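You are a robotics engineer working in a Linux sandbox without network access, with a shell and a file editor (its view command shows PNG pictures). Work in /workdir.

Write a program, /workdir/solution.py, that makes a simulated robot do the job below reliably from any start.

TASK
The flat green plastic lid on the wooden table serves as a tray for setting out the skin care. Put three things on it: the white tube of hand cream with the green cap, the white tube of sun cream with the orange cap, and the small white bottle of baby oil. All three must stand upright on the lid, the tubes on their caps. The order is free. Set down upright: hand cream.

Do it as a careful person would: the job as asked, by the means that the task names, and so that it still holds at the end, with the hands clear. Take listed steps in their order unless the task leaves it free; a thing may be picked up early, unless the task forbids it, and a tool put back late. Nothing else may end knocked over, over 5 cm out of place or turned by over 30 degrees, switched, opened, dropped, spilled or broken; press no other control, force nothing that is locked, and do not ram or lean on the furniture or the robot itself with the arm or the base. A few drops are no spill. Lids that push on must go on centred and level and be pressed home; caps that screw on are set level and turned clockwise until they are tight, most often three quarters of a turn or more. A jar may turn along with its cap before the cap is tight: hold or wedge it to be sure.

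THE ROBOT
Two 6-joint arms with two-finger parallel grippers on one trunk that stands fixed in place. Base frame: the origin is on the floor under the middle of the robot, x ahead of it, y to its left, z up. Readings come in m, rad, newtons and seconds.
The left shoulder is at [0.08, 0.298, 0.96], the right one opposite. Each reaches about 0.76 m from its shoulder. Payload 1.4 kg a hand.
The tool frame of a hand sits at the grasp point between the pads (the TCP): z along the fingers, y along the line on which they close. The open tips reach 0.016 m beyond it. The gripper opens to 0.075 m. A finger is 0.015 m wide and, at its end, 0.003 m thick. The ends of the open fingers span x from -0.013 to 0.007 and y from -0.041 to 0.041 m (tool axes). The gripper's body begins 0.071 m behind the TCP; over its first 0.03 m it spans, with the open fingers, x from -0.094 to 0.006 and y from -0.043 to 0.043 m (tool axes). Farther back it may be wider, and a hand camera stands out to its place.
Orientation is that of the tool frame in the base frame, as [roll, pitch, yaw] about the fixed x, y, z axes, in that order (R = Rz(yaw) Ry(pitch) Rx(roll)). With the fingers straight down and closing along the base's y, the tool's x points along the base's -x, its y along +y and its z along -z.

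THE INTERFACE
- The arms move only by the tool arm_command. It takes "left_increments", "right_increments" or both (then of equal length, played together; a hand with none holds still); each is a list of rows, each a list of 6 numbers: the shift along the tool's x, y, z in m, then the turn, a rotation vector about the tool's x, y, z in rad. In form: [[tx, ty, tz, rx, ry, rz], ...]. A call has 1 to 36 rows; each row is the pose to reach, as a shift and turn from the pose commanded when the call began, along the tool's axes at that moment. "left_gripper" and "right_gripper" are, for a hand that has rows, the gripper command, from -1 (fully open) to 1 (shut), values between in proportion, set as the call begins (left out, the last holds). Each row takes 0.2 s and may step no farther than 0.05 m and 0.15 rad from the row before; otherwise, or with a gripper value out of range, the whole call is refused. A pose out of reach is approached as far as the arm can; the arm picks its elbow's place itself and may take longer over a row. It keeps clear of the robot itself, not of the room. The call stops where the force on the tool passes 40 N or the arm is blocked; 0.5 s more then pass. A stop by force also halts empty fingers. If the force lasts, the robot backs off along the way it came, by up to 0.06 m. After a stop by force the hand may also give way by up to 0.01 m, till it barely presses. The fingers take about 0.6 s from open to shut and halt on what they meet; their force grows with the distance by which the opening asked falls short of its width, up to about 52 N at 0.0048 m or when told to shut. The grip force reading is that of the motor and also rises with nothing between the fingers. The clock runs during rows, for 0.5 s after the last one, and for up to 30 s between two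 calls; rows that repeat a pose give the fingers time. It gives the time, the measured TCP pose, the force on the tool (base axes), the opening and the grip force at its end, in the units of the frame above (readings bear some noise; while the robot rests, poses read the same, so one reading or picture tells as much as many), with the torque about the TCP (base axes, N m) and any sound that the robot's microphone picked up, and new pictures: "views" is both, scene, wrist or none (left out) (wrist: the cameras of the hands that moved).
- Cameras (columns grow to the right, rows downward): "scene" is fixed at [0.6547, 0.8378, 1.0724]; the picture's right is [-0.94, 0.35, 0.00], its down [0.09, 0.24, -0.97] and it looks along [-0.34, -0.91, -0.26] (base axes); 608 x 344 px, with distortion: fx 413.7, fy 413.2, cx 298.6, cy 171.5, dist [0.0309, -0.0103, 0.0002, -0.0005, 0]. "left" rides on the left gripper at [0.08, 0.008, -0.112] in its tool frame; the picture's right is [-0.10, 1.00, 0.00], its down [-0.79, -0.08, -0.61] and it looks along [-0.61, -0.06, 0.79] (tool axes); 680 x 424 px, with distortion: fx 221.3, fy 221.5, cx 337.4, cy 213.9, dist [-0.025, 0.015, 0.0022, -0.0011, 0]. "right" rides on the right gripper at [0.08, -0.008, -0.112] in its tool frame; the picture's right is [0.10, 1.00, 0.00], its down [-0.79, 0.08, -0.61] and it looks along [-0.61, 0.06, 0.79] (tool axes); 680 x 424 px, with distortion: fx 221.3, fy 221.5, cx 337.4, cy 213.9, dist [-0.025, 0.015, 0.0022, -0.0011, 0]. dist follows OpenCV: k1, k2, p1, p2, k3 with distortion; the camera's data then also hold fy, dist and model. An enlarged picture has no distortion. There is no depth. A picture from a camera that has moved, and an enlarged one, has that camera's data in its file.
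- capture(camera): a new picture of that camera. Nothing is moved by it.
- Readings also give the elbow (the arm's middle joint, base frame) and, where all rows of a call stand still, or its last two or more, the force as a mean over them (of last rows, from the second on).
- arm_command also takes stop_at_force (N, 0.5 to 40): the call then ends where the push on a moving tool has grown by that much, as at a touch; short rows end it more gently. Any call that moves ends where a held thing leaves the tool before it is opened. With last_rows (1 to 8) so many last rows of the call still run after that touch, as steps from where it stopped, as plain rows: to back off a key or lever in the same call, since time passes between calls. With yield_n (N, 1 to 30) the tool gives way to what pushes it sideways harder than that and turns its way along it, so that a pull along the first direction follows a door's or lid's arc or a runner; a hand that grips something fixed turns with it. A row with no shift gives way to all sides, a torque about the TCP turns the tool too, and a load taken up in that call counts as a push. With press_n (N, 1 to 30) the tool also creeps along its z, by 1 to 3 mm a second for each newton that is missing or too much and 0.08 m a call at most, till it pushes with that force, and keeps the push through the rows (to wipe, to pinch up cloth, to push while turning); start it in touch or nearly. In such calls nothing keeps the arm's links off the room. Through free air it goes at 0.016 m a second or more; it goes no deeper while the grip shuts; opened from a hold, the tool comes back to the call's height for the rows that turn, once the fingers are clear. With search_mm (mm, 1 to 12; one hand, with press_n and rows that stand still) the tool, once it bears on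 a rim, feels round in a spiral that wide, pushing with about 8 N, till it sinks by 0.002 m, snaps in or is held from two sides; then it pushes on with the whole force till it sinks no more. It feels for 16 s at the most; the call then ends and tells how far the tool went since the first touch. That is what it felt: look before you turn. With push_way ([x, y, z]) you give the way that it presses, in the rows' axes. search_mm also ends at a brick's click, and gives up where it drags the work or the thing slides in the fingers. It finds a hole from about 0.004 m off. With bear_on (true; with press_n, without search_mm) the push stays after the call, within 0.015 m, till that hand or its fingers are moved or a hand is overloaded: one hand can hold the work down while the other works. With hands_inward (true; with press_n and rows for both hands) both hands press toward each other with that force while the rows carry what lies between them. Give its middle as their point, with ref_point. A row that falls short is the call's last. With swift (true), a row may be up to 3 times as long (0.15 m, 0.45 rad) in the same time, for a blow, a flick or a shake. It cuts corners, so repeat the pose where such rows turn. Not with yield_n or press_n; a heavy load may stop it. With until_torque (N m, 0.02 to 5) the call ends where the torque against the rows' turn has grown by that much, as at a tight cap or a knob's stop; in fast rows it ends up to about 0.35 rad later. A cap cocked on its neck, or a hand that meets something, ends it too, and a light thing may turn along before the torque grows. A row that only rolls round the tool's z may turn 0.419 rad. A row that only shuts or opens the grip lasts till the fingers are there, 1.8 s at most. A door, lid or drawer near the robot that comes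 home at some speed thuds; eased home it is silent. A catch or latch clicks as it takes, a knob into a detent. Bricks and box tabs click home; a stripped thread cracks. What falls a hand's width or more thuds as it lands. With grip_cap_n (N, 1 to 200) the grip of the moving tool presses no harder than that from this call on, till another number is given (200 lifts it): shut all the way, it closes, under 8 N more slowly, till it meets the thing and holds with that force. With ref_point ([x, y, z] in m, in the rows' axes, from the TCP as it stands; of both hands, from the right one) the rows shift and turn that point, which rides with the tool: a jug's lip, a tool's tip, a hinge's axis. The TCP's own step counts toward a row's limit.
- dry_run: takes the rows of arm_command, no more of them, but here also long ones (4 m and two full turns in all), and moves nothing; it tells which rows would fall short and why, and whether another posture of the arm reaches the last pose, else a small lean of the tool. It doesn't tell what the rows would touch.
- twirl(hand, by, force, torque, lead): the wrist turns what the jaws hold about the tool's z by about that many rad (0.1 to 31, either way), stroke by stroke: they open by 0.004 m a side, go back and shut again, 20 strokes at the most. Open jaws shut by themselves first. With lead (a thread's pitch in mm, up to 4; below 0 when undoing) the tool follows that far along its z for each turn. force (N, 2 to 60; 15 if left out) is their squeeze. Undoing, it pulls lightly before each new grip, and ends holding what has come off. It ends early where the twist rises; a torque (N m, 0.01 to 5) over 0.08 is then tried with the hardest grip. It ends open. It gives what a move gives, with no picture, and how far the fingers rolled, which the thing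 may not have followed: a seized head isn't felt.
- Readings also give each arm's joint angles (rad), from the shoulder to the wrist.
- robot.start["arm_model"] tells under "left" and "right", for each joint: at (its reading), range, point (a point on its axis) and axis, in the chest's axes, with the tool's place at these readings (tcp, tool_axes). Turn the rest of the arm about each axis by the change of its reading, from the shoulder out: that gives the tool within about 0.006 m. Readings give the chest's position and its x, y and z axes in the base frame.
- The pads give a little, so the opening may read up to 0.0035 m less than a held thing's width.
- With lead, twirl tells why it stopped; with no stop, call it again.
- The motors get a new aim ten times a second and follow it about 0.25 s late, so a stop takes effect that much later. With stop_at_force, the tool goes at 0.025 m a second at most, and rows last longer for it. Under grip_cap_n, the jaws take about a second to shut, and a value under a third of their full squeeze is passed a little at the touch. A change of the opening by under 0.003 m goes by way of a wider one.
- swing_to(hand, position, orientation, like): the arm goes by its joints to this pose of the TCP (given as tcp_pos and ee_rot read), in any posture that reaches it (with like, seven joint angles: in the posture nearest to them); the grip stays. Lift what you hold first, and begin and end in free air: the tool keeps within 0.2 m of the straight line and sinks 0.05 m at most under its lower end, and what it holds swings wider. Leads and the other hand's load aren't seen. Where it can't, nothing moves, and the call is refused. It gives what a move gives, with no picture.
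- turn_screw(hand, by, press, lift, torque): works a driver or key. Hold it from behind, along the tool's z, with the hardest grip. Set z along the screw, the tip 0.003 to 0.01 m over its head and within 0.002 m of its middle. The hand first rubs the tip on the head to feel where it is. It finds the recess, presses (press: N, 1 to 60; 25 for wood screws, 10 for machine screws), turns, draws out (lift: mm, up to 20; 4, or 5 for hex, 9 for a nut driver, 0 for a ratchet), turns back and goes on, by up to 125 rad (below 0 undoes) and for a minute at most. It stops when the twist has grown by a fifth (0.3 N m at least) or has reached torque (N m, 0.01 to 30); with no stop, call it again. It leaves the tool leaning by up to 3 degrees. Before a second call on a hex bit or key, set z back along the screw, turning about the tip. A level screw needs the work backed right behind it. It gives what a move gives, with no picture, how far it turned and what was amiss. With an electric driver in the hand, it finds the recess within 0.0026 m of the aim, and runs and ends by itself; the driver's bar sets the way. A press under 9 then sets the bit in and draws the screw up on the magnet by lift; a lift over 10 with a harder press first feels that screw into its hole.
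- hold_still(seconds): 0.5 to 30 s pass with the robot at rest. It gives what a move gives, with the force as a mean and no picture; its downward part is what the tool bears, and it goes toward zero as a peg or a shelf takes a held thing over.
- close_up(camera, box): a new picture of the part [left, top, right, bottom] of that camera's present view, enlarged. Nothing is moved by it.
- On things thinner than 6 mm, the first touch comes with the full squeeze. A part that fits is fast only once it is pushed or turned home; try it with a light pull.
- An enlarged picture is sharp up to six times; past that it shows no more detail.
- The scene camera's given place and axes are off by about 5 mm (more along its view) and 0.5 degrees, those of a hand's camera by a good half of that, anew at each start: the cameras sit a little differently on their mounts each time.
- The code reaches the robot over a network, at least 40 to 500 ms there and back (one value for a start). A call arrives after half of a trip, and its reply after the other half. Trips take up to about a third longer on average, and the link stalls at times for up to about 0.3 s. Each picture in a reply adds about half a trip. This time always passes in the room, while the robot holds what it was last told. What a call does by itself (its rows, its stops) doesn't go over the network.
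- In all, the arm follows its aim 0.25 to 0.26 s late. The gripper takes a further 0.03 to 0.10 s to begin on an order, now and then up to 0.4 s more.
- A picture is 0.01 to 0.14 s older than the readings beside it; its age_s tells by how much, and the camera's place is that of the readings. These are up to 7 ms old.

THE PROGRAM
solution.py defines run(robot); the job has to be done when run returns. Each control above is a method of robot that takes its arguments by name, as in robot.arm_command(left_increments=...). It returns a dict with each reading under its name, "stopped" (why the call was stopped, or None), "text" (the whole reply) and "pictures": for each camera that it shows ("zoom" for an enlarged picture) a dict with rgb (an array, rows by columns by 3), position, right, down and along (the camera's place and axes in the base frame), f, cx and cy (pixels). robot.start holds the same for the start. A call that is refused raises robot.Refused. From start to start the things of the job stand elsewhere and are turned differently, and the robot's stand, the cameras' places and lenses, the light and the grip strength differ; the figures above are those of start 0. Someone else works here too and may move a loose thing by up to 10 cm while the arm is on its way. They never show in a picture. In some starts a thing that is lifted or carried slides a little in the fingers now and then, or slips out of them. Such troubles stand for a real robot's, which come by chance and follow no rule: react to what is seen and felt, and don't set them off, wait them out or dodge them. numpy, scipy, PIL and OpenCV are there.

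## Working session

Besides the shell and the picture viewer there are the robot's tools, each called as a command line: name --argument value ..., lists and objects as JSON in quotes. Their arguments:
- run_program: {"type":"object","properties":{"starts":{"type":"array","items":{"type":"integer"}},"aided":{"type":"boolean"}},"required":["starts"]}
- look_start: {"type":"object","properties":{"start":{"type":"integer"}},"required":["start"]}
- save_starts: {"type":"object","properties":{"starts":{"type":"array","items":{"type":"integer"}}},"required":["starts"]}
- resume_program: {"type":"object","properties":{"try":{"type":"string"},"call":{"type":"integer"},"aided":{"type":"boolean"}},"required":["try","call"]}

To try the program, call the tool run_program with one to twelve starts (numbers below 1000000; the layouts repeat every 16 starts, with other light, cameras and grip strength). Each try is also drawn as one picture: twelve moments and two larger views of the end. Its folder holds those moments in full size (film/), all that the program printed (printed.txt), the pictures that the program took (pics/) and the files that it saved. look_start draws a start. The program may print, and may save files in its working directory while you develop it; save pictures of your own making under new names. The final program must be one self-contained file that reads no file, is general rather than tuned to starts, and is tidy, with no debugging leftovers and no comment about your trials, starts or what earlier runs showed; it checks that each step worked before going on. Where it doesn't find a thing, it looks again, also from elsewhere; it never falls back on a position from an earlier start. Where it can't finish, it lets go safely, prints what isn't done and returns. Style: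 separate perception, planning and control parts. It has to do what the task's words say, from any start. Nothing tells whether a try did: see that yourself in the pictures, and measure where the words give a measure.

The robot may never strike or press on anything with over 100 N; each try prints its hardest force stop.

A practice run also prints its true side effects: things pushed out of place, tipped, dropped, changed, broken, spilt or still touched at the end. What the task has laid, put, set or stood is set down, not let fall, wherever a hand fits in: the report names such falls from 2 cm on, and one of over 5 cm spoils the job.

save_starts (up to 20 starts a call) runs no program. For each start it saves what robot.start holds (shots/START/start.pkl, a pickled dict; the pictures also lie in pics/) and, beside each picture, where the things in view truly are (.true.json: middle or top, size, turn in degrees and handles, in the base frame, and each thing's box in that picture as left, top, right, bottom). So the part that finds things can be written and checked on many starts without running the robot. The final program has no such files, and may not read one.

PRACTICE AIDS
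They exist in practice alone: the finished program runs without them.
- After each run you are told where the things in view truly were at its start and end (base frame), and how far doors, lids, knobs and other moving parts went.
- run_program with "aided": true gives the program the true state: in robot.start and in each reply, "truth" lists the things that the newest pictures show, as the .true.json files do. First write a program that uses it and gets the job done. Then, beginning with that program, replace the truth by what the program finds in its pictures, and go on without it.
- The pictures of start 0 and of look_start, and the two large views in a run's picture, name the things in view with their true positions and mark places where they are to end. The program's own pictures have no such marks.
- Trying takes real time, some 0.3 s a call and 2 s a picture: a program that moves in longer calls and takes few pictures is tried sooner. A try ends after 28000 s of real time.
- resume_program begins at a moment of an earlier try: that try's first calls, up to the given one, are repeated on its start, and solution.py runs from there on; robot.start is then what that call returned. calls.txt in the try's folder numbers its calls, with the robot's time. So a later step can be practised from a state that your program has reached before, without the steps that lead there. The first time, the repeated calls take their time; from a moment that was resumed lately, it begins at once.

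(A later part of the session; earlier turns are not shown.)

```bash
cd /workdir; ls; cat dev/build.sh; wc -l src/*
```

```text
dev
pics
runs
shots
solution.py
src
start0
#!/bin/sh
# build.sh [final|topple|shove]
cd /workdir
if [ "$1" = final ]; then cat src/*.py > solution.py; elif [ -n "$1" ]; then cat src/*.py dev/dbg.py dev/$1.py > solution.py; else cat src/*.py dev/dbg.py > solution.py; fi
python3 -m py_compile solution.py && rm -rf __pycache__ && wc -l solution.py
  334 src/1_models.py
  443 src/2_perception.py
  385 src/3_planning.py
  390 src/4_control.py
 1552 total
```

```bash
cd /workdir; cat src/1_models.py src/2_perception.py
```

```text
"""Stand the hand cream, the sun cream and the baby oil upright on the green lid (the tray).

Perception fits the outlines of known shapes to the pictures. The tray's outline tells where a
hand's camera truly is, which corrects the arm's soft joints. Planning picks the thing, arm,
grasp and spot that leave the most room. Control looks again before and after every step.
"""
from contextlib import suppress
from copy import copy
from dataclasses import dataclass
from functools import cache, partial
from typing import Callable

import cv2
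import numpy as np
from scipy.spatial.transform import Rotation

# ======================================================================================
# Geometry and models (metres and radians)
# ======================================================================================

UP = np.array([0.0, 0.0, 1.0])
DEG = np.pi / 180
TABLE_Z = 0.752                         # height of the table top
TRAY_HALF = np.array([0.1215, 0.1695])
TRAY_THICK = 0.013
TALLEST = 0.14 + TRAY_THICK             # top of a tube that stands on the tray
WAIST = 0.068                           # from a thing's foot to its middle
FULL_GAP = 0.075
UPRIGHT, FLAT, ON_EDGE = range(3)       # postures; only a tube can lie on its edge


def unit(v):
    return v / np.maximum(np.linalg.norm(v, axis=-1, keepdims=True), 1e-12)


def dot(a, b):
    return (a * b).sum(-1)


def turn(rotvec):
    return Rotation.from_rotvec(np.reshape(rotvec, (-1, 3))).as_matrix().reshape(np.shape(rotvec) + (3,))


def turn_of(matrix):
    return cv2.Rodrigues(np.ascontiguousarray(matrix, float))[0][:, 0]


def turned(R, v):
    return (R @ v[..., None])[..., 0]


def wrap(angle, period=2 * np.pi):
    return (angle + period / 2) % period - period / 2


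def heading(v):
    return np.arctan2(v[..., 1], v[..., 0])


def along(way, amounts):
    return np.asarray(amounts)[..., None] * way


def level_way(angle):
    return np.stack([np.cos(angle), np.sin(angle), np.zeros_like(angle)], -1)


def ramp(x, low, high):
    return np.clip((x - low) / (high - low), 0, 1)


def combinations(*ranges):
    return np.stack(np.meshgrid(*ranges, indexing="ij"), -1).reshape(-1, len(ranges))


def grid(*ranges):
    """All combinations of (reach, step) ranges about zero, one to a row."""
    return combinations(*(np.arange(-round(reach / step), round(reach / step) + 1) * step for reach, step in ranges))


class Pose:
    """A place p and axes R, or a stack of them. `a @ b` chains poses or carries points out of the frame a."""

    def __init__(self, p=(0, 0, 0), R=np.eye(3)):
        self.p, self.R = np.asarray(p, float), np.asarray(R, float)

    def __matmul__(self, other):
        if isinstance(other, Pose):
            return Pose(turned(self.R, other.p) + self.p, self.R @ other.R)
        points = np.asarray(other) @ np.swapaxes(self.R, -1, -2)
        return points + (self.p[..., None, :] if np.ndim(other) > 1 else self.p)

    def __getitem__(self, index):
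        return Pose(self.p[index], self.R[index])

    def inv(self):
        back = np.swapaxes(self.R, -1, -2)
        return Pose(-turned(back, self.p), back)

    def shifted(self, shift):
        return Pose(self.p + shift, self.R)

    def nudged(self, step):
        """Shifted by step[:3] and turned about its own origin by step[3:]."""
        return Pose(self.p + step[..., :3], turn(step[..., 3:]) @ self.R)

    def minus(self, other):
        return np.concatenate([self.p - other.p, turn_of(self.R @ other.R.T)])

    @property
    def lean(self):
        return np.arccos(np.clip(self.R[..., 2, 2], -1, 1))

    # The rest tells about a thing that has this pose.

    @property
    def lies(self):
        return self.lean > 50 * DEG

    @property
    def posture(self):
        return np.where(self.lies, np.where(np.abs(self.R[..., 2, 0]) > 0.7, ON_EDGE, FLAT), UPRIGHT)

    @property
    def place(self):
        """Its foot if it stands, its middle if it lies."""
        return self.p + along(self.R[..., 2], WAIST * self.lies)

    @property
    def yaw(self):
        """The heading of a level line across it: along its width if it stands."""
        return np.where(self.lies, heading(self.R[..., 2]) + np.pi / 2, heading(self.R[..., 0]))


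def standing(place, yaw=0.0, z=TABLE_Z):
    return Pose(np.asarray(place)[..., :2] @ np.eye(2, 3) + along(UP, z), turn(along(UP, yaw)))


def tool_axes(azimuth, tilt):
    """Fingers tilted from straight down toward the azimuth, closing along a level line."""
    return turn(along(UP, azimuth)) @ turn(along([0, 1, 0], np.pi - tilt))


def azimuth_of(hand):
    return heading(hand.R[..., 1]) - np.pi / 2


def tilt_of(hand):
    return np.arctan2(-hand.R[..., 2, 0], -hand.R[..., 2, 2])


class Shape:
    """A surface given as a stack of rings of points. One that may hide parts of itself has a signed distance."""

    def __init__(self, rings, distance=None):
        self.rings, self.distance = rings, distance
        rise = unit(np.diff(rings, axis=0))
        rise = np.concatenate([rise[:1], rise[:-1] + rise[1:], rise[-1:]])
        self.normals = unit(np.cross(np.roll(rings, -1, 1) - np.roll(rings, 1, 1), rise))

    def rim(self, eye):
        """Points, with their normals, where sight lines from the eye graze the surface."""
        facing = dot(self.normals, unit(eye - self.rings))
        both = np.concatenate([self.rings, self.normals], -1)
        found = []
        for f, g, a, b in ((facing[:-1], facing[1:], both[:-1], both[1:]),
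                           (facing, np.roll(facing, 1, 1), both, np.roll(both, 1, 1))):
            flips = f * g < 0
            share = (f[flips] / (f[flips] - g[flips]))[:, None]
            found.append(a[flips] * (1 - share) + b[flips] * share)
        found = np.concatenate(found)
        if self.distance:
            sight_lines = found[:, :3] + np.multiply.outer([0.01, 0.03, 0.06], unit(eye - found[:, :3]))
            found = found[self.distance(sight_lines).min(0) > -0.002]
        return found[:, :3], unit(found[:, 3:])


@dataclass(eq=False)
class Thing:
    """One of the three things. Its frame is under its foot: z up its axis, x along its width."""
    name: str
    colour: str             # of the cap or label that tells it from the others
    z: np.ndarray           # heights of its oval sections,
    wide: np.ndarray        # their half widths
    deep: np.ndarray        # and half depths
    band: tuple             # heights at which it bears that colour

    def __post_init__(self):
        t = np.arange(48) * 2 * np.pi / 48
        self.shape = Shape(np.stack([np.outer(self.wide, np.cos(t)), np.outer(self.deep, np.sin(t)),
                                     np.outer(self.z, np.ones(48))], -1), self.distance)
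        self.height, self.radius = self.z[-1], self.deep.max()
        self.is_tube = self.wide[-1] > 2 * self.deep[-1]
        self.coarse_rings = self.shape.rings[np.r_[1:len(self.z) - 2:4, -2], ::4]
        self.skin = self.coarse_rings.reshape(-1, 3)

    def distance(self, points):
        """About how far points, given in the thing's frame, lie outside it."""
        z = np.clip(points[..., 2], 0, self.height)
        wide = np.interp(z, self.z[3:], self.wide[3:])
        deep = np.interp(z, self.z[3:], self.deep[3:])
        radial = np.hypot(np.maximum(np.abs(points[..., 0]) - (wide - deep), 0), points[..., 1]) - deep
        beyond = np.abs(points[..., 2] - z)
        return np.where(beyond > 0, np.hypot(np.maximum(radial, 0), beyond), radial)


def make_tube(name, colour):
    z = np.r_[0, 0.0001, 0.0015, np.linspace(0.004, 0.137, 39), 0.1395, 0.14, 0.14001]
    flat = ramp(z, 0.033, 0.133)
    flat = flat * flat * (3 - 2 * flat)
    radius = np.interp(z, [0, 0.0001, 0.0015, 0.022, 0.025], [0.016, 0.018, 0.0192, 0.0192, 0.02])
    wide, deep = radius + 0.011 * flat, radius - 0.0192 * flat
    wide[-2:], deep[-2:] = (0.0305, 0.03), (0.0005, 0.0001)
    return Thing(name, colour, z, wide, deep, (0.005, 0.016))


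def make_bottle(name, colour):
    heights, radii = np.array([
        [0, 0.1, 1.5, 5, 88, 93, 98, 108, 112, 117.5, 118, 134.5, 136, 136.01],
        [16, 19.5, 22.3, 24, 24, 23, 20.5, 13.5, 11.6, 11.6, 13.7, 13.7, 12.2, 9]]) / 1000
    z = np.unique(np.r_[heights, np.arange(0.0083, 0.134, 0.0035)])
    radius = np.interp(z, heights, radii)
    return Thing(name, colour, z, radius, radius, (0.018, 0.023))


def make_tray():
    corner, edge, outward = 0.04, [], []
    centres = (TRAY_HALF - corner) * [(1, 1), (-1, 1), (-1, -1), (1, -1)]
    for k, (centre, following) in enumerate(zip(centres, np.roll(centres, -1, 0))):
        arc = [level_way(a)[:2] for a in (np.linspace(0, 1, 10) + k) * np.pi / 2]
        side = np.linspace(centre, following, int(np.linalg.norm(following - centre) / 0.006))[1:-1]
        edge += [centre + corner * n for n in arc] + list(side + corner * arc[-1])
        outward += arc + [arc[-1]] * len(side)
    edge, outward = np.array(edge), np.array(outward)
    section = np.array([(4, 0), (0.5, 0), (0, 1), (0, 8), (1.5, 11.5), (5, 13), (12, 13)]) / 1000
    return Shape(np.array([np.c_[edge - inset * outward, np.full(len(edge), z)] for inset, z in section]))


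THINGS = (make_tube("hand cream", "green"), make_tube("sun cream", "orange"), make_bottle("baby oil", "teal"))
TRAY = make_tray()

# Sections of a finger in the tool frame: z, least x, greatest x, thickness.
FINGER = np.array([(16, -9, 4, 2), (0, -17, 6, 7), (-16, -24, 6, 12), (-34, -42, 6, 19),
                   (-46, -62, 6, 25), (-55, -94, 6, 29), (-68, -94, 6, 33)]) / 1000
CAMERA_BODY = np.array([0.088, 0.0, -0.12])


def finger_rings(side, gap):
    return np.array([[(x, side * (gap / 2 + y), z) for x, y in ((x0, 0), (x1, 0), (x1, thick), (x0, thick))]
                     for z, x0, x1, thick in FINGER])


def palm_rings():
    return np.array([[(x, y, z) for x, y in ((-0.094, -half), (x1, -half), (x1, half), (-0.094, half))]
                     for z, x1, half in ((-0.063, 0.008, 0.05), (-0.095, 0.008, 0.05), (-0.24, -0.01, 0.03))])


@cache
def hand_balls(gap):
    """The hand with its camera as balls in the tool frame: centres and radii."""
    fingers = np.concatenate([finger_rings(side, gap) for side in (-1, 1)])
    points = np.concatenate([fingers, (fingers + np.roll(fingers, 1, 1)) / 2]).reshape(-1, 3)
    palm = [(x, y, -0.063) for x in np.linspace(-0.094, 0.006, 6) for y in np.linspace(-0.045, 0.045, 7)]
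    stalk = np.linspace([0.0, 0.0, -0.122], CAMERA_BODY, 6)
    wrist = [(-0.043, 0, z) for z in (-0.11, -0.15, -0.19, -0.24)]
    radii = np.r_[np.zeros(len(points) + len(palm)), np.full(5, 0.01), 0.022, np.full(4, 0.045)]
    return np.concatenate([points, palm, stalk, wrist]), radii


class Scene:
    """What is known: the tray's pose and those of the things that have been seen at rest."""

    def __init__(self, tray=None, poses=()):
        self.tray, self.poses = tray, dict(poses)
        self.grain = {}     # of the view that each pose comes from
        self.votes = {}     # of all views so far, for each way in which a tube may face
        self.upset = set()  # things that have gone missing, and so may have fallen over
        self.table = np.array([-TRAY_HALF, TRAY_HALF])  # corners, in the tray's frame, of what is known to be table

    def with_poses(self, poses):
        scene = copy(self)
        scene.poses = {**self.poses, **poses}
        return scene

    def place_tray(self, pose):
        """Takes over the tray's new pose. What stands on it has gone along."""
        for thing in filter(self.stands_on_tray, THINGS):
            self.poses[thing] = pose @ self.tray.inv() @ self.poses[thing]
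            self.grain.pop(thing, None)
        self.tray = pose

    def forget(self, thing):
        for known in (self.poses, self.grain, self.votes):
            known.pop(thing, None)

    def miss(self, thing):
        self.forget(thing)
        self.upset.add(thing)

    def widen_table(self, place):
        spot = (self.tray.inv() @ place)[:2]
        self.table = np.array([np.minimum(self.table[0], spot - 0.02), np.maximum(self.table[1], spot + 0.02)])

    def over_table(self, points):
        spots = (self.tray.inv() @ points)[..., :2]
        return ((spots >= self.table[0]) & (spots <= self.table[1])).all(-1)

    def inset(self, points):
        """How far points lie inside the tray's edge, seen from above."""
        return (TRAY_HALF - np.abs(self.tray.inv() @ points)[..., :2]).min(-1)

    def floor(self, points, margin=0.0):
        """The height of what lies under the points: tray or table."""
        return TABLE_Z + TRAY_THICK * (self.inset(points) > -margin)

    def resting(self, thing, place, yaw, posture):
        """The pose in which the thing stands at that place, or else lies there, sloping as its weight makes it."""
        if posture == UPRIGHT:
            return standing(place, yaw, self.floor(place))
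        tipped = turn(along([1, 0, 0], np.arange(72, 115) * DEG)) @ turn(UP * np.pi / 2 * (posture == ON_EDGE))
        poses = standing(place, yaw, 0.0) @ Pose(R=tipped) @ Pose(-WAIST * UP)
        points = poses @ thing.skin
        heights = (self.floor(points) - points[..., 2]).max(1)
        return poses[heights.argmin()].shifted(heights.min() * UP)

    def at_rest(self, thing, pose):
        return self.resting(thing, pose.place, pose.yaw, pose.posture)

    def others(self, thing):
        return [(other, pose) for other, pose in self.poses.items() if other is not thing]

    def stands_on_tray(self, thing):
        pose = self.poses.get(thing)
        return pose is not None and pose.lean < 10 * DEG and self.inset(pose.p) > 0.035


# ======================================================================================
# Perception
# ======================================================================================

# Hue (degrees in the plane of log R/G and log B/G), its half width and the least saturation.
COLOURS = {"teal": (181, 19, 0.16), "green": (221, 20, 0.25), "tray": (254, 15, 0.2), "orange": (298, 24, 0.33)}
FIXED, FAR = 1e-5, 5.0
FAINT_EDGE = 0.12                                           # relative contrast
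GONE, STILL_THERE, FOUND, FOUND_LYING, SURE = 0.35, 0.5, 0.68, 0.77, 0.85    # qualities of a match
FINE_GRAIN = 0.0015                                         # metres to a pixel in a near view
YAWS = np.arange(0, 180, 5) * DEG                           # ways in which a tube may face
WORK_AREA = np.array([0.58, 0.05, TABLE_Z]), (0.3, 0.5)     # its middle and half sizes


def spread(xy, z, tilt, yaw):
    """How far a pose may be off: standard deviations of its shift and turn."""
    return np.array([xy, xy, z, tilt, tilt, yaw])


def sample(image, pixels):
    flat = pixels.reshape(len(pixels), -1, 2).astype(np.float32, copy=False)
    values = cv2.remap(image, flat, None, cv2.INTER_LINEAR, borderMode=cv2.BORDER_REPLICATE)
    return values.reshape(pixels.shape[:-1] + image.shape[2:])


def edge_field(tone):
    """Narrow lines on the picture's edges, which hold cosine and sine of twice the direction across them."""
< truncated lines 364-506 >
...)
        drift = np.concatenate([mover.pose.minus(prior) for mover, prior in zip(movers, priors)]) / scale
        step = np.zeros(len(scale))
        for _ in range(4):
            robust = weights / (1 + ((offsets - rows @ step) / (0.7 * width)) ** 2) ** 2 / (1 + 0.5 * width) ** 2
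            step = np.linalg.solve(rows.T @ (rows * robust[:, None]) + np.eye(len(scale)),
                                   rows.T @ (robust * offsets) - drift)
        for mover, nudge in zip(movers, (step * scale).reshape(-1, 6)):
            mover.pose = mover.pose.nudged(nudge)


# ---- the tray

def search_tray(view, cover, yaws):
    """A rough pose of the tray anywhere on the table, with one of the yaws, from the view laid flat."""
    cell, span = 0.008, 0.24
    cells = grid((0.52, cell), (0.88, cell), (0, 1)).reshape(131, 221, 3) + WORK_AREA[0] + TRAY_THICK * UP
    pixels = view.project(cells)
    evidence = (2 * sample(view.colour["tray"], pixels) - 1) * (sample(cover, pixels) > FAR - 0.1)
    patch = grid((span, cell), (span, cell))
    best = (TRAY_HALF.prod() / cell ** 2, None)
    for yaw in yaws:
        outside = (np.abs(patch @ turn(UP * yaw)[:2, :2]) - TRAY_HALF).max(1)
        kernel = np.where(outside < 0, 1.0, -1.0 * (outside < 0.024)).reshape(61, 61)
        score = cv2.filter2D(evidence.astype(np.float32), -1, kernel, borderType=cv2.BORDER_CONSTANT)
        if score.max() > best[0]:
            best = (score.max(), standing(cells[np.unravel_index(score.argmax(), score.shape)], yaw))
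    return best[1]


def aim_at_tray(view, tray, cover, doubt):
    """Turns the view's camera, by up to thrice the doubt, till the tray's colour lies just inside its outline."""
    points, _, outward = outline(view, TRAY, tray)
    if len(points) < 10:
        return
    turns = grid(*[(3 * doubt, step * DEG) for step in (0.75, 0.75, 2.0)])
    pixels, outward, green = view.pixels_of((view.pose.inv() @ tray @ points[::3]) @ turn(turns)), outward[::3], view.colour["tray"]
    step = sum(sample(green, pixels - k * outward) - sample(green, pixels + k * outward) for k in (2, 5)) / 2
    score = (step * (sample(cover, pixels) > FAR - 0.1)).mean(1) - 0.004 * dot(turns, turns) / doubt ** 2
    view.pose = view.pose @ Pose(R=turn(turns[score.argmax()]))


def locate_camera(view, scene, camera_spread, tray_is_sure):
    """Fits the view's camera to the tray, and tells whether that is seen.

    If the tray shows far from where it should, it has been moved, unless its place is sure.
    """
    expected, cover = view.pose, view.cover_with(scene.poses.items())
    widths = (10, 7, 5, 3, 2, 1.5, 1.5)
    anchored, best = expected, 0.0
    if scene.tray is not None:
        aim_at_tray(view, scene.tray, cover, camera_spread[3])
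        tray = Body(TRAY, scene.tray, np.full(6, FIXED), cover)
        fit_outlines(view, [tray], widths, camera_spread, expected)
        if np.linalg.norm(view.pose.minus(expected) / camera_spread) < 4.5 and tray.seen > 0.12 and tray.support > 0.45:
            anchored, best = view.pose, tray.support
    if best < 0.7:
        view.pose = expected
        yaws = np.arange(-90, 90, 4) * DEG if scene.tray is None else scene.tray.yaw + np.arange(-40, 41, 4) * DEG
        guess = search_tray(view, cover, yaws)
        if guess is not None:
            tray = Body(TRAY, guess, spread(0.03, FIXED, FIXED, 8 * DEG), cover)
            fit_outlines(view, [tray], (14,) + widths, camera_spread, expected)
            if tray.seen > 0.3 and tray.support > max(0.5, best + 0.15):
                if tray_is_sure:
                    view.pose = scene.tray @ tray.pose.inv() @ view.pose
                else:
                    scene.place_tray(tray.pose)
                return True
    view.pose = anchored
    return bool(best > 0)


# ---- the things

@dataclass
class Sighting:
    """A thing fitted to a view: the quality of the match, and the shares that show colour and are in sight."""
    quality: float
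    pose: Pose = None
    colour: float = 0.0
    seen: float = 0.0


def best_of(sightings):
    return max(sightings, key=lambda sighting: sighting.quality, default=Sighting(0.0))


def colour_match(view, thing, pose, shifts, cover):
    """For each shift of the pose: how well the thing's colour fills its band, but no lower, and a tube's crimp."""
    def share(points):
        pixels = view.project_shifted(pose @ points, shifts)
        visible = sample(cover, pixels) > view.range_to(pose)
        return (sample(view.colour[thing.colour], pixels) * visible).sum(1) / (visible.sum(1) + 0.5)

    front = thing.radius * level_way(heading(pose.inv() @ view.pose.p) + np.linspace(-1, 1, 6))
    band = share(np.concatenate([front + z * UP for z in thing.band])) - share(front + (thing.band[0] - 0.012) * UP)
    crimp = np.linspace([-0.028, 0, 0], [0.028, 0, 0], 8) + (thing.height - 0.002) * UP
    return 0.8 * band + 0.4 * share(crimp) if thing.is_tube else band


def rough_match(view, thing, pose, shifts, cover):
    """How well the thing, at each shift of the pose, matches by outline and by colour."""
    points, _, outward = outline(view, thing.shape, pose)
    if len(points) < 10:
        return np.zeros(len(shifts))
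    few = slice(None, None, len(points) // 50 + 1)
    pixels = view.project_shifted(pose @ points[few], shifts)
    across = level_way(2 * heading(outward[few]))[:, :2].astype(np.float32)
    match = np.clip(np.einsum("spk,pk->sp", sample(view.edges, pixels), across), -0.2, 1)
    visible = sample(cover, pixels) > view.range_to(pose)
    return np.where(visible, match, 0.25).mean(1) + 0.25 * colour_match(view, thing, pose, shifts, cover)


def yaw_votes(view, thing, pose, cover):
    """How well a tube that stands there matches with each of the yaws."""
    shifts = grid((0.001, 0.001)) * view.pose.R[:, 0]
    return np.array([rough_match(view, thing, standing(pose.p, yaw, pose.p[2]), shifts, cover).max() for yaw in YAWS])


def confirm(view, thing, pose, pose_spread, cover):
    """Fits the thing from that pose on."""
    body = Body(thing.shape, pose, pose_spread, cover)
    fit_outlines(view, [body], (3, 2, 2, 1.5, 1.5))
    colour = colour_match(view, thing, body.pose, np.zeros((1, 3)), cover)[0]
    quality = body.support + 0.25 * colour - 0.3 * (1 - body.seen)
    return Sighting(quality * (body.seen > 0.45), body.pose, colour, body.seen)


def search_thing(view, scene, thing, cover, area, yaws, posture, slack, lift=0.0):
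    """Sightings of the thing's best matches in an area of the table, given by its middle and half sizes."""
    (middle, half), lies = area, posture != UPRIGHT
    tile = min(half[0], 0.05)
    guesses = []
    for place in middle + grid((half[0] - tile, 2 * tile), (half[1] - tile, 2 * tile), (0, 1)):
        corners = view.project(place + grid((tile, tile), (tile, tile), (0, 1)) + (not lies) * 0.06 * UP)
        if (sample(cover, corners) < view.range_to(Pose(place)) - tile).all():
            continue
        step = np.clip(2.2 * view.grain(Pose(place)), 0.0018, 0.006)
        shifts = grid((tile, step), (tile, step), (lift, 1.5 * step))
        shifts[:, 2] += scene.floor(place + shifts) - scene.floor(place)
        for yaw in yaws:
            pose = scene.resting(thing, place, yaw, posture)
            score = rough_match(view, thing, pose, shifts, cover)
            guesses.append((score.max(), pose.shifted(shifts[score.argmax()])))
    guesses.sort(key=lambda guess: -guess[0])
    return [confirm(view, thing, scene.at_rest(thing, pose) if lies else pose, slack, cover)
            for score, pose in guesses[:10 if lies else 3] if score > 0.3]


def find_thing(view, scene, thing, camera_spread):
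    """Looks for the thing where it was, and then round about. Gives the sightings for both."""
    known, cover = scene.poses.get(thing), view.cover_with(scene.others(thing))
    search = partial(search_thing, view, scene, thing, cover)
    slack = spread(0.006, camera_spread[2], camera_spread[3], 12 * DEG if thing.is_tube else FIXED)
    lying_slack = spread(0.006, camera_spread[2], max(camera_spread[3], 1.5 * DEG), 5 * DEG)
    yaws = YAWS[::3] if thing.is_tube else [0.0]

    def search_lying(area, yaws, lift=0.0):
        return [sighting for posture in (FLAT, ON_EDGE)[:1 + thing.is_tube]
                for sighting in search(area, yaws, posture, lying_slack, lift)]

    def refine(pose):
        nearby = pose.place, (0.018, 0.018)
        if pose.lies:
            found = best_of(search_lying(nearby, pose.yaw + np.arange(-9, 10, 3) * DEG, camera_spread[2]))
        else:
            found = best_of(search(nearby, yaws, UPRIGHT, slack, camera_spread[2]))
            if thing.is_tube and found.quality:
                yaw = YAWS[yaw_votes(view, thing, found.pose, cover).argmax()]
                found = best_of([found, confirm(view, thing, standing(found.pose.p, yaw, found.pose.p[2]), slack, cover)])
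        kept = confirm(view, thing, pose, lying_slack if pose.lies else slack, cover)
        return kept if kept.quality + 0.04 > found.quality else found

    there = Sighting(0.0) if known is None else refine(known)
    if there.quality > FOUND and (there.quality > SURE or known.lies or thing not in scene.upset):
        return there, Sighting(0.0)
    area = WORK_AREA if known is None else (known.place, (0.15, 0.15))
    found = search(area, yaws[::3], UPRIGHT, slack)
    if thing in scene.upset:
        found += search_lying(area, np.arange(0, 360, 8) * DEG)
    elsewhere = best_of(sighting for sighting in found if sighting.colour > 0.3 or not thing.is_tube)
    return there, refine(scene.at_rest(thing, elsewhere.pose)) if elsewhere.quality > STILL_THERE else Sighting(0.0)


def remember(view, scene, thing, body):
    """Takes over the fitted place unless a much nearer view has told it. A tube's yaw is voted on by all views."""
    grain = view.grain(body.pose) / max(body.seen, 0.1) ** 2
    if grain < 2 * scene.grain.get(thing, np.inf):
        scene.poses[thing], scene.grain[thing] = scene.at_rest(thing, body.pose), grain
        scene.widen_table(body.pose.place)
    if thing.is_tube and not body.pose.lies:
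        scene.votes[thing] = 0.85 * scene.votes.get(thing, 0) + yaw_votes(view, thing, body.pose, body.cover)
        scene.poses[thing] = scene.resting(thing, scene.poses[thing].p, YAWS[scene.votes[thing].argmax()], UPRIGHT)


def observe(view, scene, camera_spread, things, tray_is_sure=False):
    """Updates the tray and the things from the view, and the view's pose from them. Gives what is seen."""
    expected = view.pose
    tray_seen = locate_camera(view, scene, camera_spread, tray_is_sure)
    if scene.tray is None:
        return []
    sighted, bodies = scene.with_poses({}), {}
    for thing in things:
        known = scene.poses.get(thing)
        there, elsewhere = find_thing(view, sighted, thing, spread(0, 0.002, 0.6 * DEG, 0) if tray_seen else camera_spread)
        bar = FOUND_LYING if elsewhere.quality and elsewhere.pose.lies else FOUND
        better = elsewhere.quality > max(bar, there.quality + 0.2) and elsewhere.seen > (0.55 if known is None else 0.8)
        if better and (there.quality < STILL_THERE or view.grain(elsewhere.pose) < FINE_GRAIN):
            there = elsewhere
        elif there.quality < STILL_THERE:
            if there.seen > 0.8 and there.quality < GONE and view.grain(known) < FINE_GRAIN:
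                scene.miss(thing)
            continue
        rest = sighted.poses[thing] = scene.at_rest(thing, there.pose)
        moved = np.inf if known is None or known.posture != rest.posture else np.linalg.norm((rest.place - known.place)[:2])
        stayed = moved < (0.02 if tray_seen else 0.045)
        if stayed and there.seen < 0.7 and moved > 0.008:
            continue    # too little of it is seen to overrule what is known
        if not stayed:
            scene.forget(thing)
        bodies[thing] = Body(thing.shape, there.pose, spread(0.005 if stayed else 0.02, FIXED, FIXED, 15 * DEG),
                             view.cover_with(sighted.others(thing)),
                             scene.resting(thing, known.place, rest.yaw, rest.posture) if stayed else rest)
    if tray_seen:
        bodies[TRAY] = Body(TRAY, scene.tray, np.full(6, FIXED), view.cover_with(sighted.poses.items()))
    fit_outlines(view, list(bodies.values()), (3, 2, 2, 1.5), camera_spread, expected)
    for thing in bodies.keys() - {TRAY}:
        remember(view, scene, thing, bodies[thing])
    return list(bodies)


def confirm_best(view, thing, pose, shifts, slack):
    """Fits the thing from the best of these shifts of the pose on."""
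    best = shifts[rough_match(view, thing, pose, shifts, view.cover).argmax()]
    return confirm(view, thing, pose.shifted(best), slack, view.cover)


def find_held(view, thing, hand, hold):
    """The thing in the hand. It may have slid from where it was: with the hand at `hold` in its frame."""
    pose, slack = hand @ hold.inv(), spread(0.002, 0.003, 1.2 * DEG, 3 * DEG if thing.is_tube else FIXED)
    shifts = grid((0.012, 0.002), (0.003, 0.0015), (0.027, 0.0015)) @ turn(UP * azimuth_of(hand)).T - 0.021 * UP
    kept, slid = confirm(view, thing, pose, slack, view.cover), confirm_best(view, thing, pose, shifts, slack)
    return slid if slid.quality > kept.quality + 0.02 else kept


def find_landed(view, scene, thing, hand, hold):
    """The same for a thing that has slipped onto its foot. It may be left behind, or lean sideways on the fingers."""
    pose, slack = hand @ hold.inv(), spread(0.004, 0.003, 2 * DEG, 8 * DEG if thing.is_tube else FIXED)
    shifts = grid((0.044, 0.002), (0.024, 0.0015), (0.004, 0.004)) @ turn(UP * azimuth_of(hand)).T
    shifts[:, 2] += scene.floor(pose.place + shifts) - TABLE_Z
    sightings = []
    for lean in along(level_way(azimuth_of(hand)), np.arange(-10, 11, 5) * DEG):
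        guess = standing(pose.place, pose.yaw).nudged(np.r_[0, 0, 0, lean])
        at_fingers = thing.distance(guess.inv() @ (hand.p - shifts)) < 0.02
        if at_fingers.any():
            sightings.append(confirm_best(view, thing, guess, shifts[at_fingers], slack))
    return best_of(sightings)


def finger_offset(view, hand, gap):
    """How far, along the tool's y, the open fingers lie from where the camera's data put them."""
    shifts = grid((0.008, 0.00025)) * hand.R[:, 1]
    score = np.zeros(len(shifts))
    for side in (-1, 1):
        rings = finger_rings(side, gap)[:4]
        for corner, outward in ((0, -side), (2, side)):
            edge = hand @ np.linspace(rings[:-1, corner], rings[1:, corner], 6).reshape(-1, 3)
            inside, outside = (sample(view.tone, view.project_shifted(edge + k * outward * hand.R[:, 1], shifts))[..., 0]
                               for k in (-0.0015, 0.0015))
            score += ((outside - inside) / (outside + inside + 20)).mean(1)
    return shifts[score.argmax()] @ hand.R[:, 1]
```

```bash
cd /workdir; sed -n 25,180p src/2_perception.py
```

```text
    return values.reshape(pixels.shape[:-1] + image.shape[2:])


def edge_field(tone):
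    """Narrow lines on the picture's edges, which hold cosine and sine of twice the direction across them."""
    right, down = (cv2.Sobel(tone, -1, k, 1 - k, scale=0.25) / (tone[..., :1] + 10) for k in (1, 0))
    field = cv2.merge([dot(right, right) - dot(down, down), 2 * dot(right, down)])
    power, across = np.linalg.norm(field, axis=-1), level_way(heading(field) / 2)[..., :2]
    pixels = np.dstack(np.indices(power.shape, np.float32)[::-1])
    crest = (power >= sample(power, pixels + across)) & (power >= sample(power, pixels - across))
    return 3 * cv2.GaussianBlur(field * (crest / (power + FAINT_EDGE ** 2))[..., None], (0, 0), 1.2)


class View:
    """An undistorted picture with its colour and edge maps; `pose` is the best guess of the camera's.

    A cover is a map of the level range beyond which each pixel hides what lies behind it.
    """

    def __init__(self, picture):
        rgb = np.ascontiguousarray(picture["rgb"])
        self.f, self.centre = picture["f"], np.array([picture["cx"], picture["cy"]])
        self.size = rgb.shape[1::-1]
        axes = np.c_[picture["right"], picture["down"], picture["along"]]
        self.pose = Pose(picture["position"], Rotation.from_matrix(axes).as_matrix())
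        lens = np.array([[self.f, 0, picture["cx"]], [0, picture.get("fy", self.f), picture["cy"]], [0, 0, 1]])
        ideal = lens.copy()
        ideal[1, 1] = self.f
        source = cv2.initUndistortRectifyMap(lens, np.array(picture.get("dist", np.zeros(5))), None, ideal,
                                             self.size, cv2.CV_32FC2)[0]
        rgb = cv2.remap(rgb, source, None, cv2.INTER_CUBIC, borderMode=cv2.BORDER_REPLICATE)
        self.cover = FAR * ((source > 2) & (source < np.array(self.size) - 3)).all(-1).astype(np.float32)
        self.cover[[0, -1]] = self.cover[:, [0, -1]] = 0

        self.rgb = cv2.GaussianBlur(rgb.astype(np.float32), (0, 0), 0.7)
        red, green, blue = cv2.split(self.rgb)
        self.tone = cv2.merge([(red + green + blue) / 3, 3 * (red - green), 3 * (blue - green)])
        self.edges = edge_field(self.tone)
        u, v = np.log((red + 10) / (green + 10)), np.log((blue + 10) / (green + 10))
        hue, saturation = np.arctan2(v, u) / DEG, np.hypot(u, v)
        self.colour = {name: (ramp(np.abs(wrap(hue - middle, 360)), half + 4, half - 4)
                              * ramp(saturation, 0.75 * least, 1.25 * least)).astype(np.float32)
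                       for name, (middle, half, least) in COLOURS.items()}

    def pixels_of(self, local):
        return self.centre + self.f * local[..., :2] / np.maximum(local[..., 2:], 0.005)

    def project(self, points):
        return self.pixels_of(self.pose.inv() @ points)

    def project_shifted(self, points, shifts):
        """The pixels of the points for each of the shifts."""
        return self.pixels_of((self.pose.inv() @ points).astype(np.float32) + (shifts @ self.pose.R).astype(np.float32)[:, None])

    def range_to(self, pose):
        return np.linalg.norm((pose.place - self.pose.p)[:2])

    def grain(self, pose):
        """Metres to a pixel at that place."""
        return np.linalg.norm(pose.place - self.pose.p) / self.f

    def with_body(self, cover, rings, beyond):
        """The cover with a body added that is given by rings of points."""
        mask = np.zeros(self.size[::-1], np.uint8)
        local = self.pose.inv() @ rings
        pixels, ahead = (np.clip(self.pixels_of(local), -4000, 4000) * 8).astype(np.int32), local[..., 2] > 0.005
        for i in range(len(rings) - 1):
            slab = pixels[i:i + 2][ahead[i:i + 2]]
            if len(slab) > 2:
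                cv2.fillConvexPoly(mask, cv2.convexHull(slab), 1, shift=3)
        return np.where(cv2.dilate(mask, np.ones((7, 7))), np.minimum(cover, np.float32(beyond)), cover)

    def add_hand(self, hand, gap):
        for rings, depth in ((finger_rings(-1, gap), 0.025), (finger_rings(1, gap), 0.025), (palm_rings(), -0.15)):
            self.cover = self.with_body(self.cover, hand @ rings, self.range_to(Pose(hand.p)) + depth)

    def cover_with(self, placed):
        cover = self.cover
        for thing, pose in placed:
            cover = self.with_body(cover, pose @ thing.coarse_rings, self.range_to(pose) - 0.02)
        return cover


# ---- fitting outlines to edges

def outline(view, shape, pose):
    """The shape's outline, evenly thinned: its points (own frame), pixels and outward directions."""
    points, normals = shape.rim(pose.inv() @ view.pose.p)
    pixels = view.project(pose @ points)
    _, keep = np.unique(np.floor(pixels / 3) @ [1, 1e5], return_index=True)
    keep = keep[(view.pose.inv() @ pose @ points[keep])[:, 2] > 0.03]
    return points[keep], pixels[keep], unit((normals[keep] @ pose.R.T @ view.pose.R)[:, :2])


def find_edges(view, pixels, outward, width, of_tray):
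    """For each outline pixel: the offset of the likeliest edge across it, and a weight."""
    steps = np.arange(-2 * width - 3, 2 * width + 3.01, 0.5)
    lines = pixels[:, None] + steps[:, None] * outward[:, None]
    sideways = outward[:, None, ::-1] * [1, -1]
    tone = sum(sample(view.tone, lines + k * sideways) for k in (-1.5, 0, 1.5)) / 3
    change = (tone[:, 4:] - tone[:, :-4]) / (tone[:, 2:-2, :1] + 10)
    # The tray's edge counts only by its loss of green.
    strength = 0.8 * np.maximum(change[..., 1] + change[..., 2], 0) if of_tray else np.linalg.norm(change, axis=-1)
    steps = steps[3:-3]
    before, here, after = strength[:, :-2], strength[:, 1:-1], strength[:, 2:]
    weight = ((here >= before) & (here > after)) * here ** 2 / (here ** 2 + FAINT_EDGE ** 2)
    likely = weight * (here / (here.max(1, keepdims=True) + 1e-6)) ** 0.3 / (1 + (steps / width) ** 2)
    best = np.arange(len(pixels)), likely.argmax(1)
    peak = 0.25 * (before - after)[best] / np.minimum((before + after - 2 * here)[best], -1e-6)
    return steps[best[1]] + np.clip(peak, -0.5, 0.5), weight[best]


@dataclass
class Body:
    """A shape to be fitted: its first pose, how far it may lie from the expected one, and what hides it."""
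    shape: Shape
    pose: Pose
    spread: np.ndarray
    cover: np.ndarray
    expected: Pose = None
    support: float = 0.0    # after the fit: share of its visible outline that lies on an edge,
    seen: float = 0.0       # and share of its outline that is visible


def fit_outlines(view, bodies, widths, camera_spread=np.full(6, FIXED), expected=None):
    """Moves the bodies and the view's camera until the outlines lie on edges, sought within ever fewer pixels."""
    movers = [view] + bodies
    priors = [expected or view.pose] + [body.expected or body.pose for body in bodies]
    scale = np.concatenate([camera_spread] + [body.spread for body in bodies])
    for width in widths:
        rows, offsets, weights = [np.zeros((0, len(scale)))], [[]], [[]]
        for k, body in enumerate(bodies, 1):
            points, pixels, outward = outline(view, body.shape, body.pose)
            depth = FAR - 0.1 if body.shape is TRAY else view.range_to(body.pose)
            visible = sample(body.cover, pixels) > depth if len(points) else np.zeros(1, bool)
            body.support, body.seen = 0.0, visible.mean()
            if visible.sum() < 5:
                continue
            points, outward = body.pose @ points[visible], outward[visible]
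            offset, weight = find_edges(view, pixels[visible], outward, width, body.shape is TRAY)
            body.support = (weight * ramp(np.abs(offset), 2.5, 1.0)).mean()
            local = view.pose.inv() @ points
            pull = np.c_[outward, -dot(outward, local[:, :2]) / local[:, 2]] * view.f / local[:, 2:] @ view.pose.R.T
            row = np.zeros((len(points), len(scale)))
            row[:, :6] = -np.c_[pull, np.cross(points - view.pose.p, pull)]
            row[:, 6 * k:6 * k + 6] = np.c_[pull, np.cross(points - body.pose.p, pull)]
            rows.append(row), offsets.append(offset), weights.append(weight)
        rows, offsets, weights = np.vstack(rows) * scale, np.concatenate(offsets), np.concatenate(weights)
        drift = np.concatenate([mover.pose.minus(prior) for mover, prior in zip(movers, priors)]) / scale
        step = np.zeros(len(scale))
        for _ in range(4):
            robust = weights / (1 + ((offsets - rows @ step) / (0.7 * width)) ** 2) ** 2 / (1 + 0.5 * width) ** 2
            step = np.linalg.solve(rows.T @ (rows * robust[:, None]) + np.eye(len(scale)),
                                   rows.T @ (robust * offsets) - drift)
        for mover, nudge in zip(movers, (step * scale).reshape(-1, 6)):
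            mover.pose = mover.pose.nudged(nudge)
```

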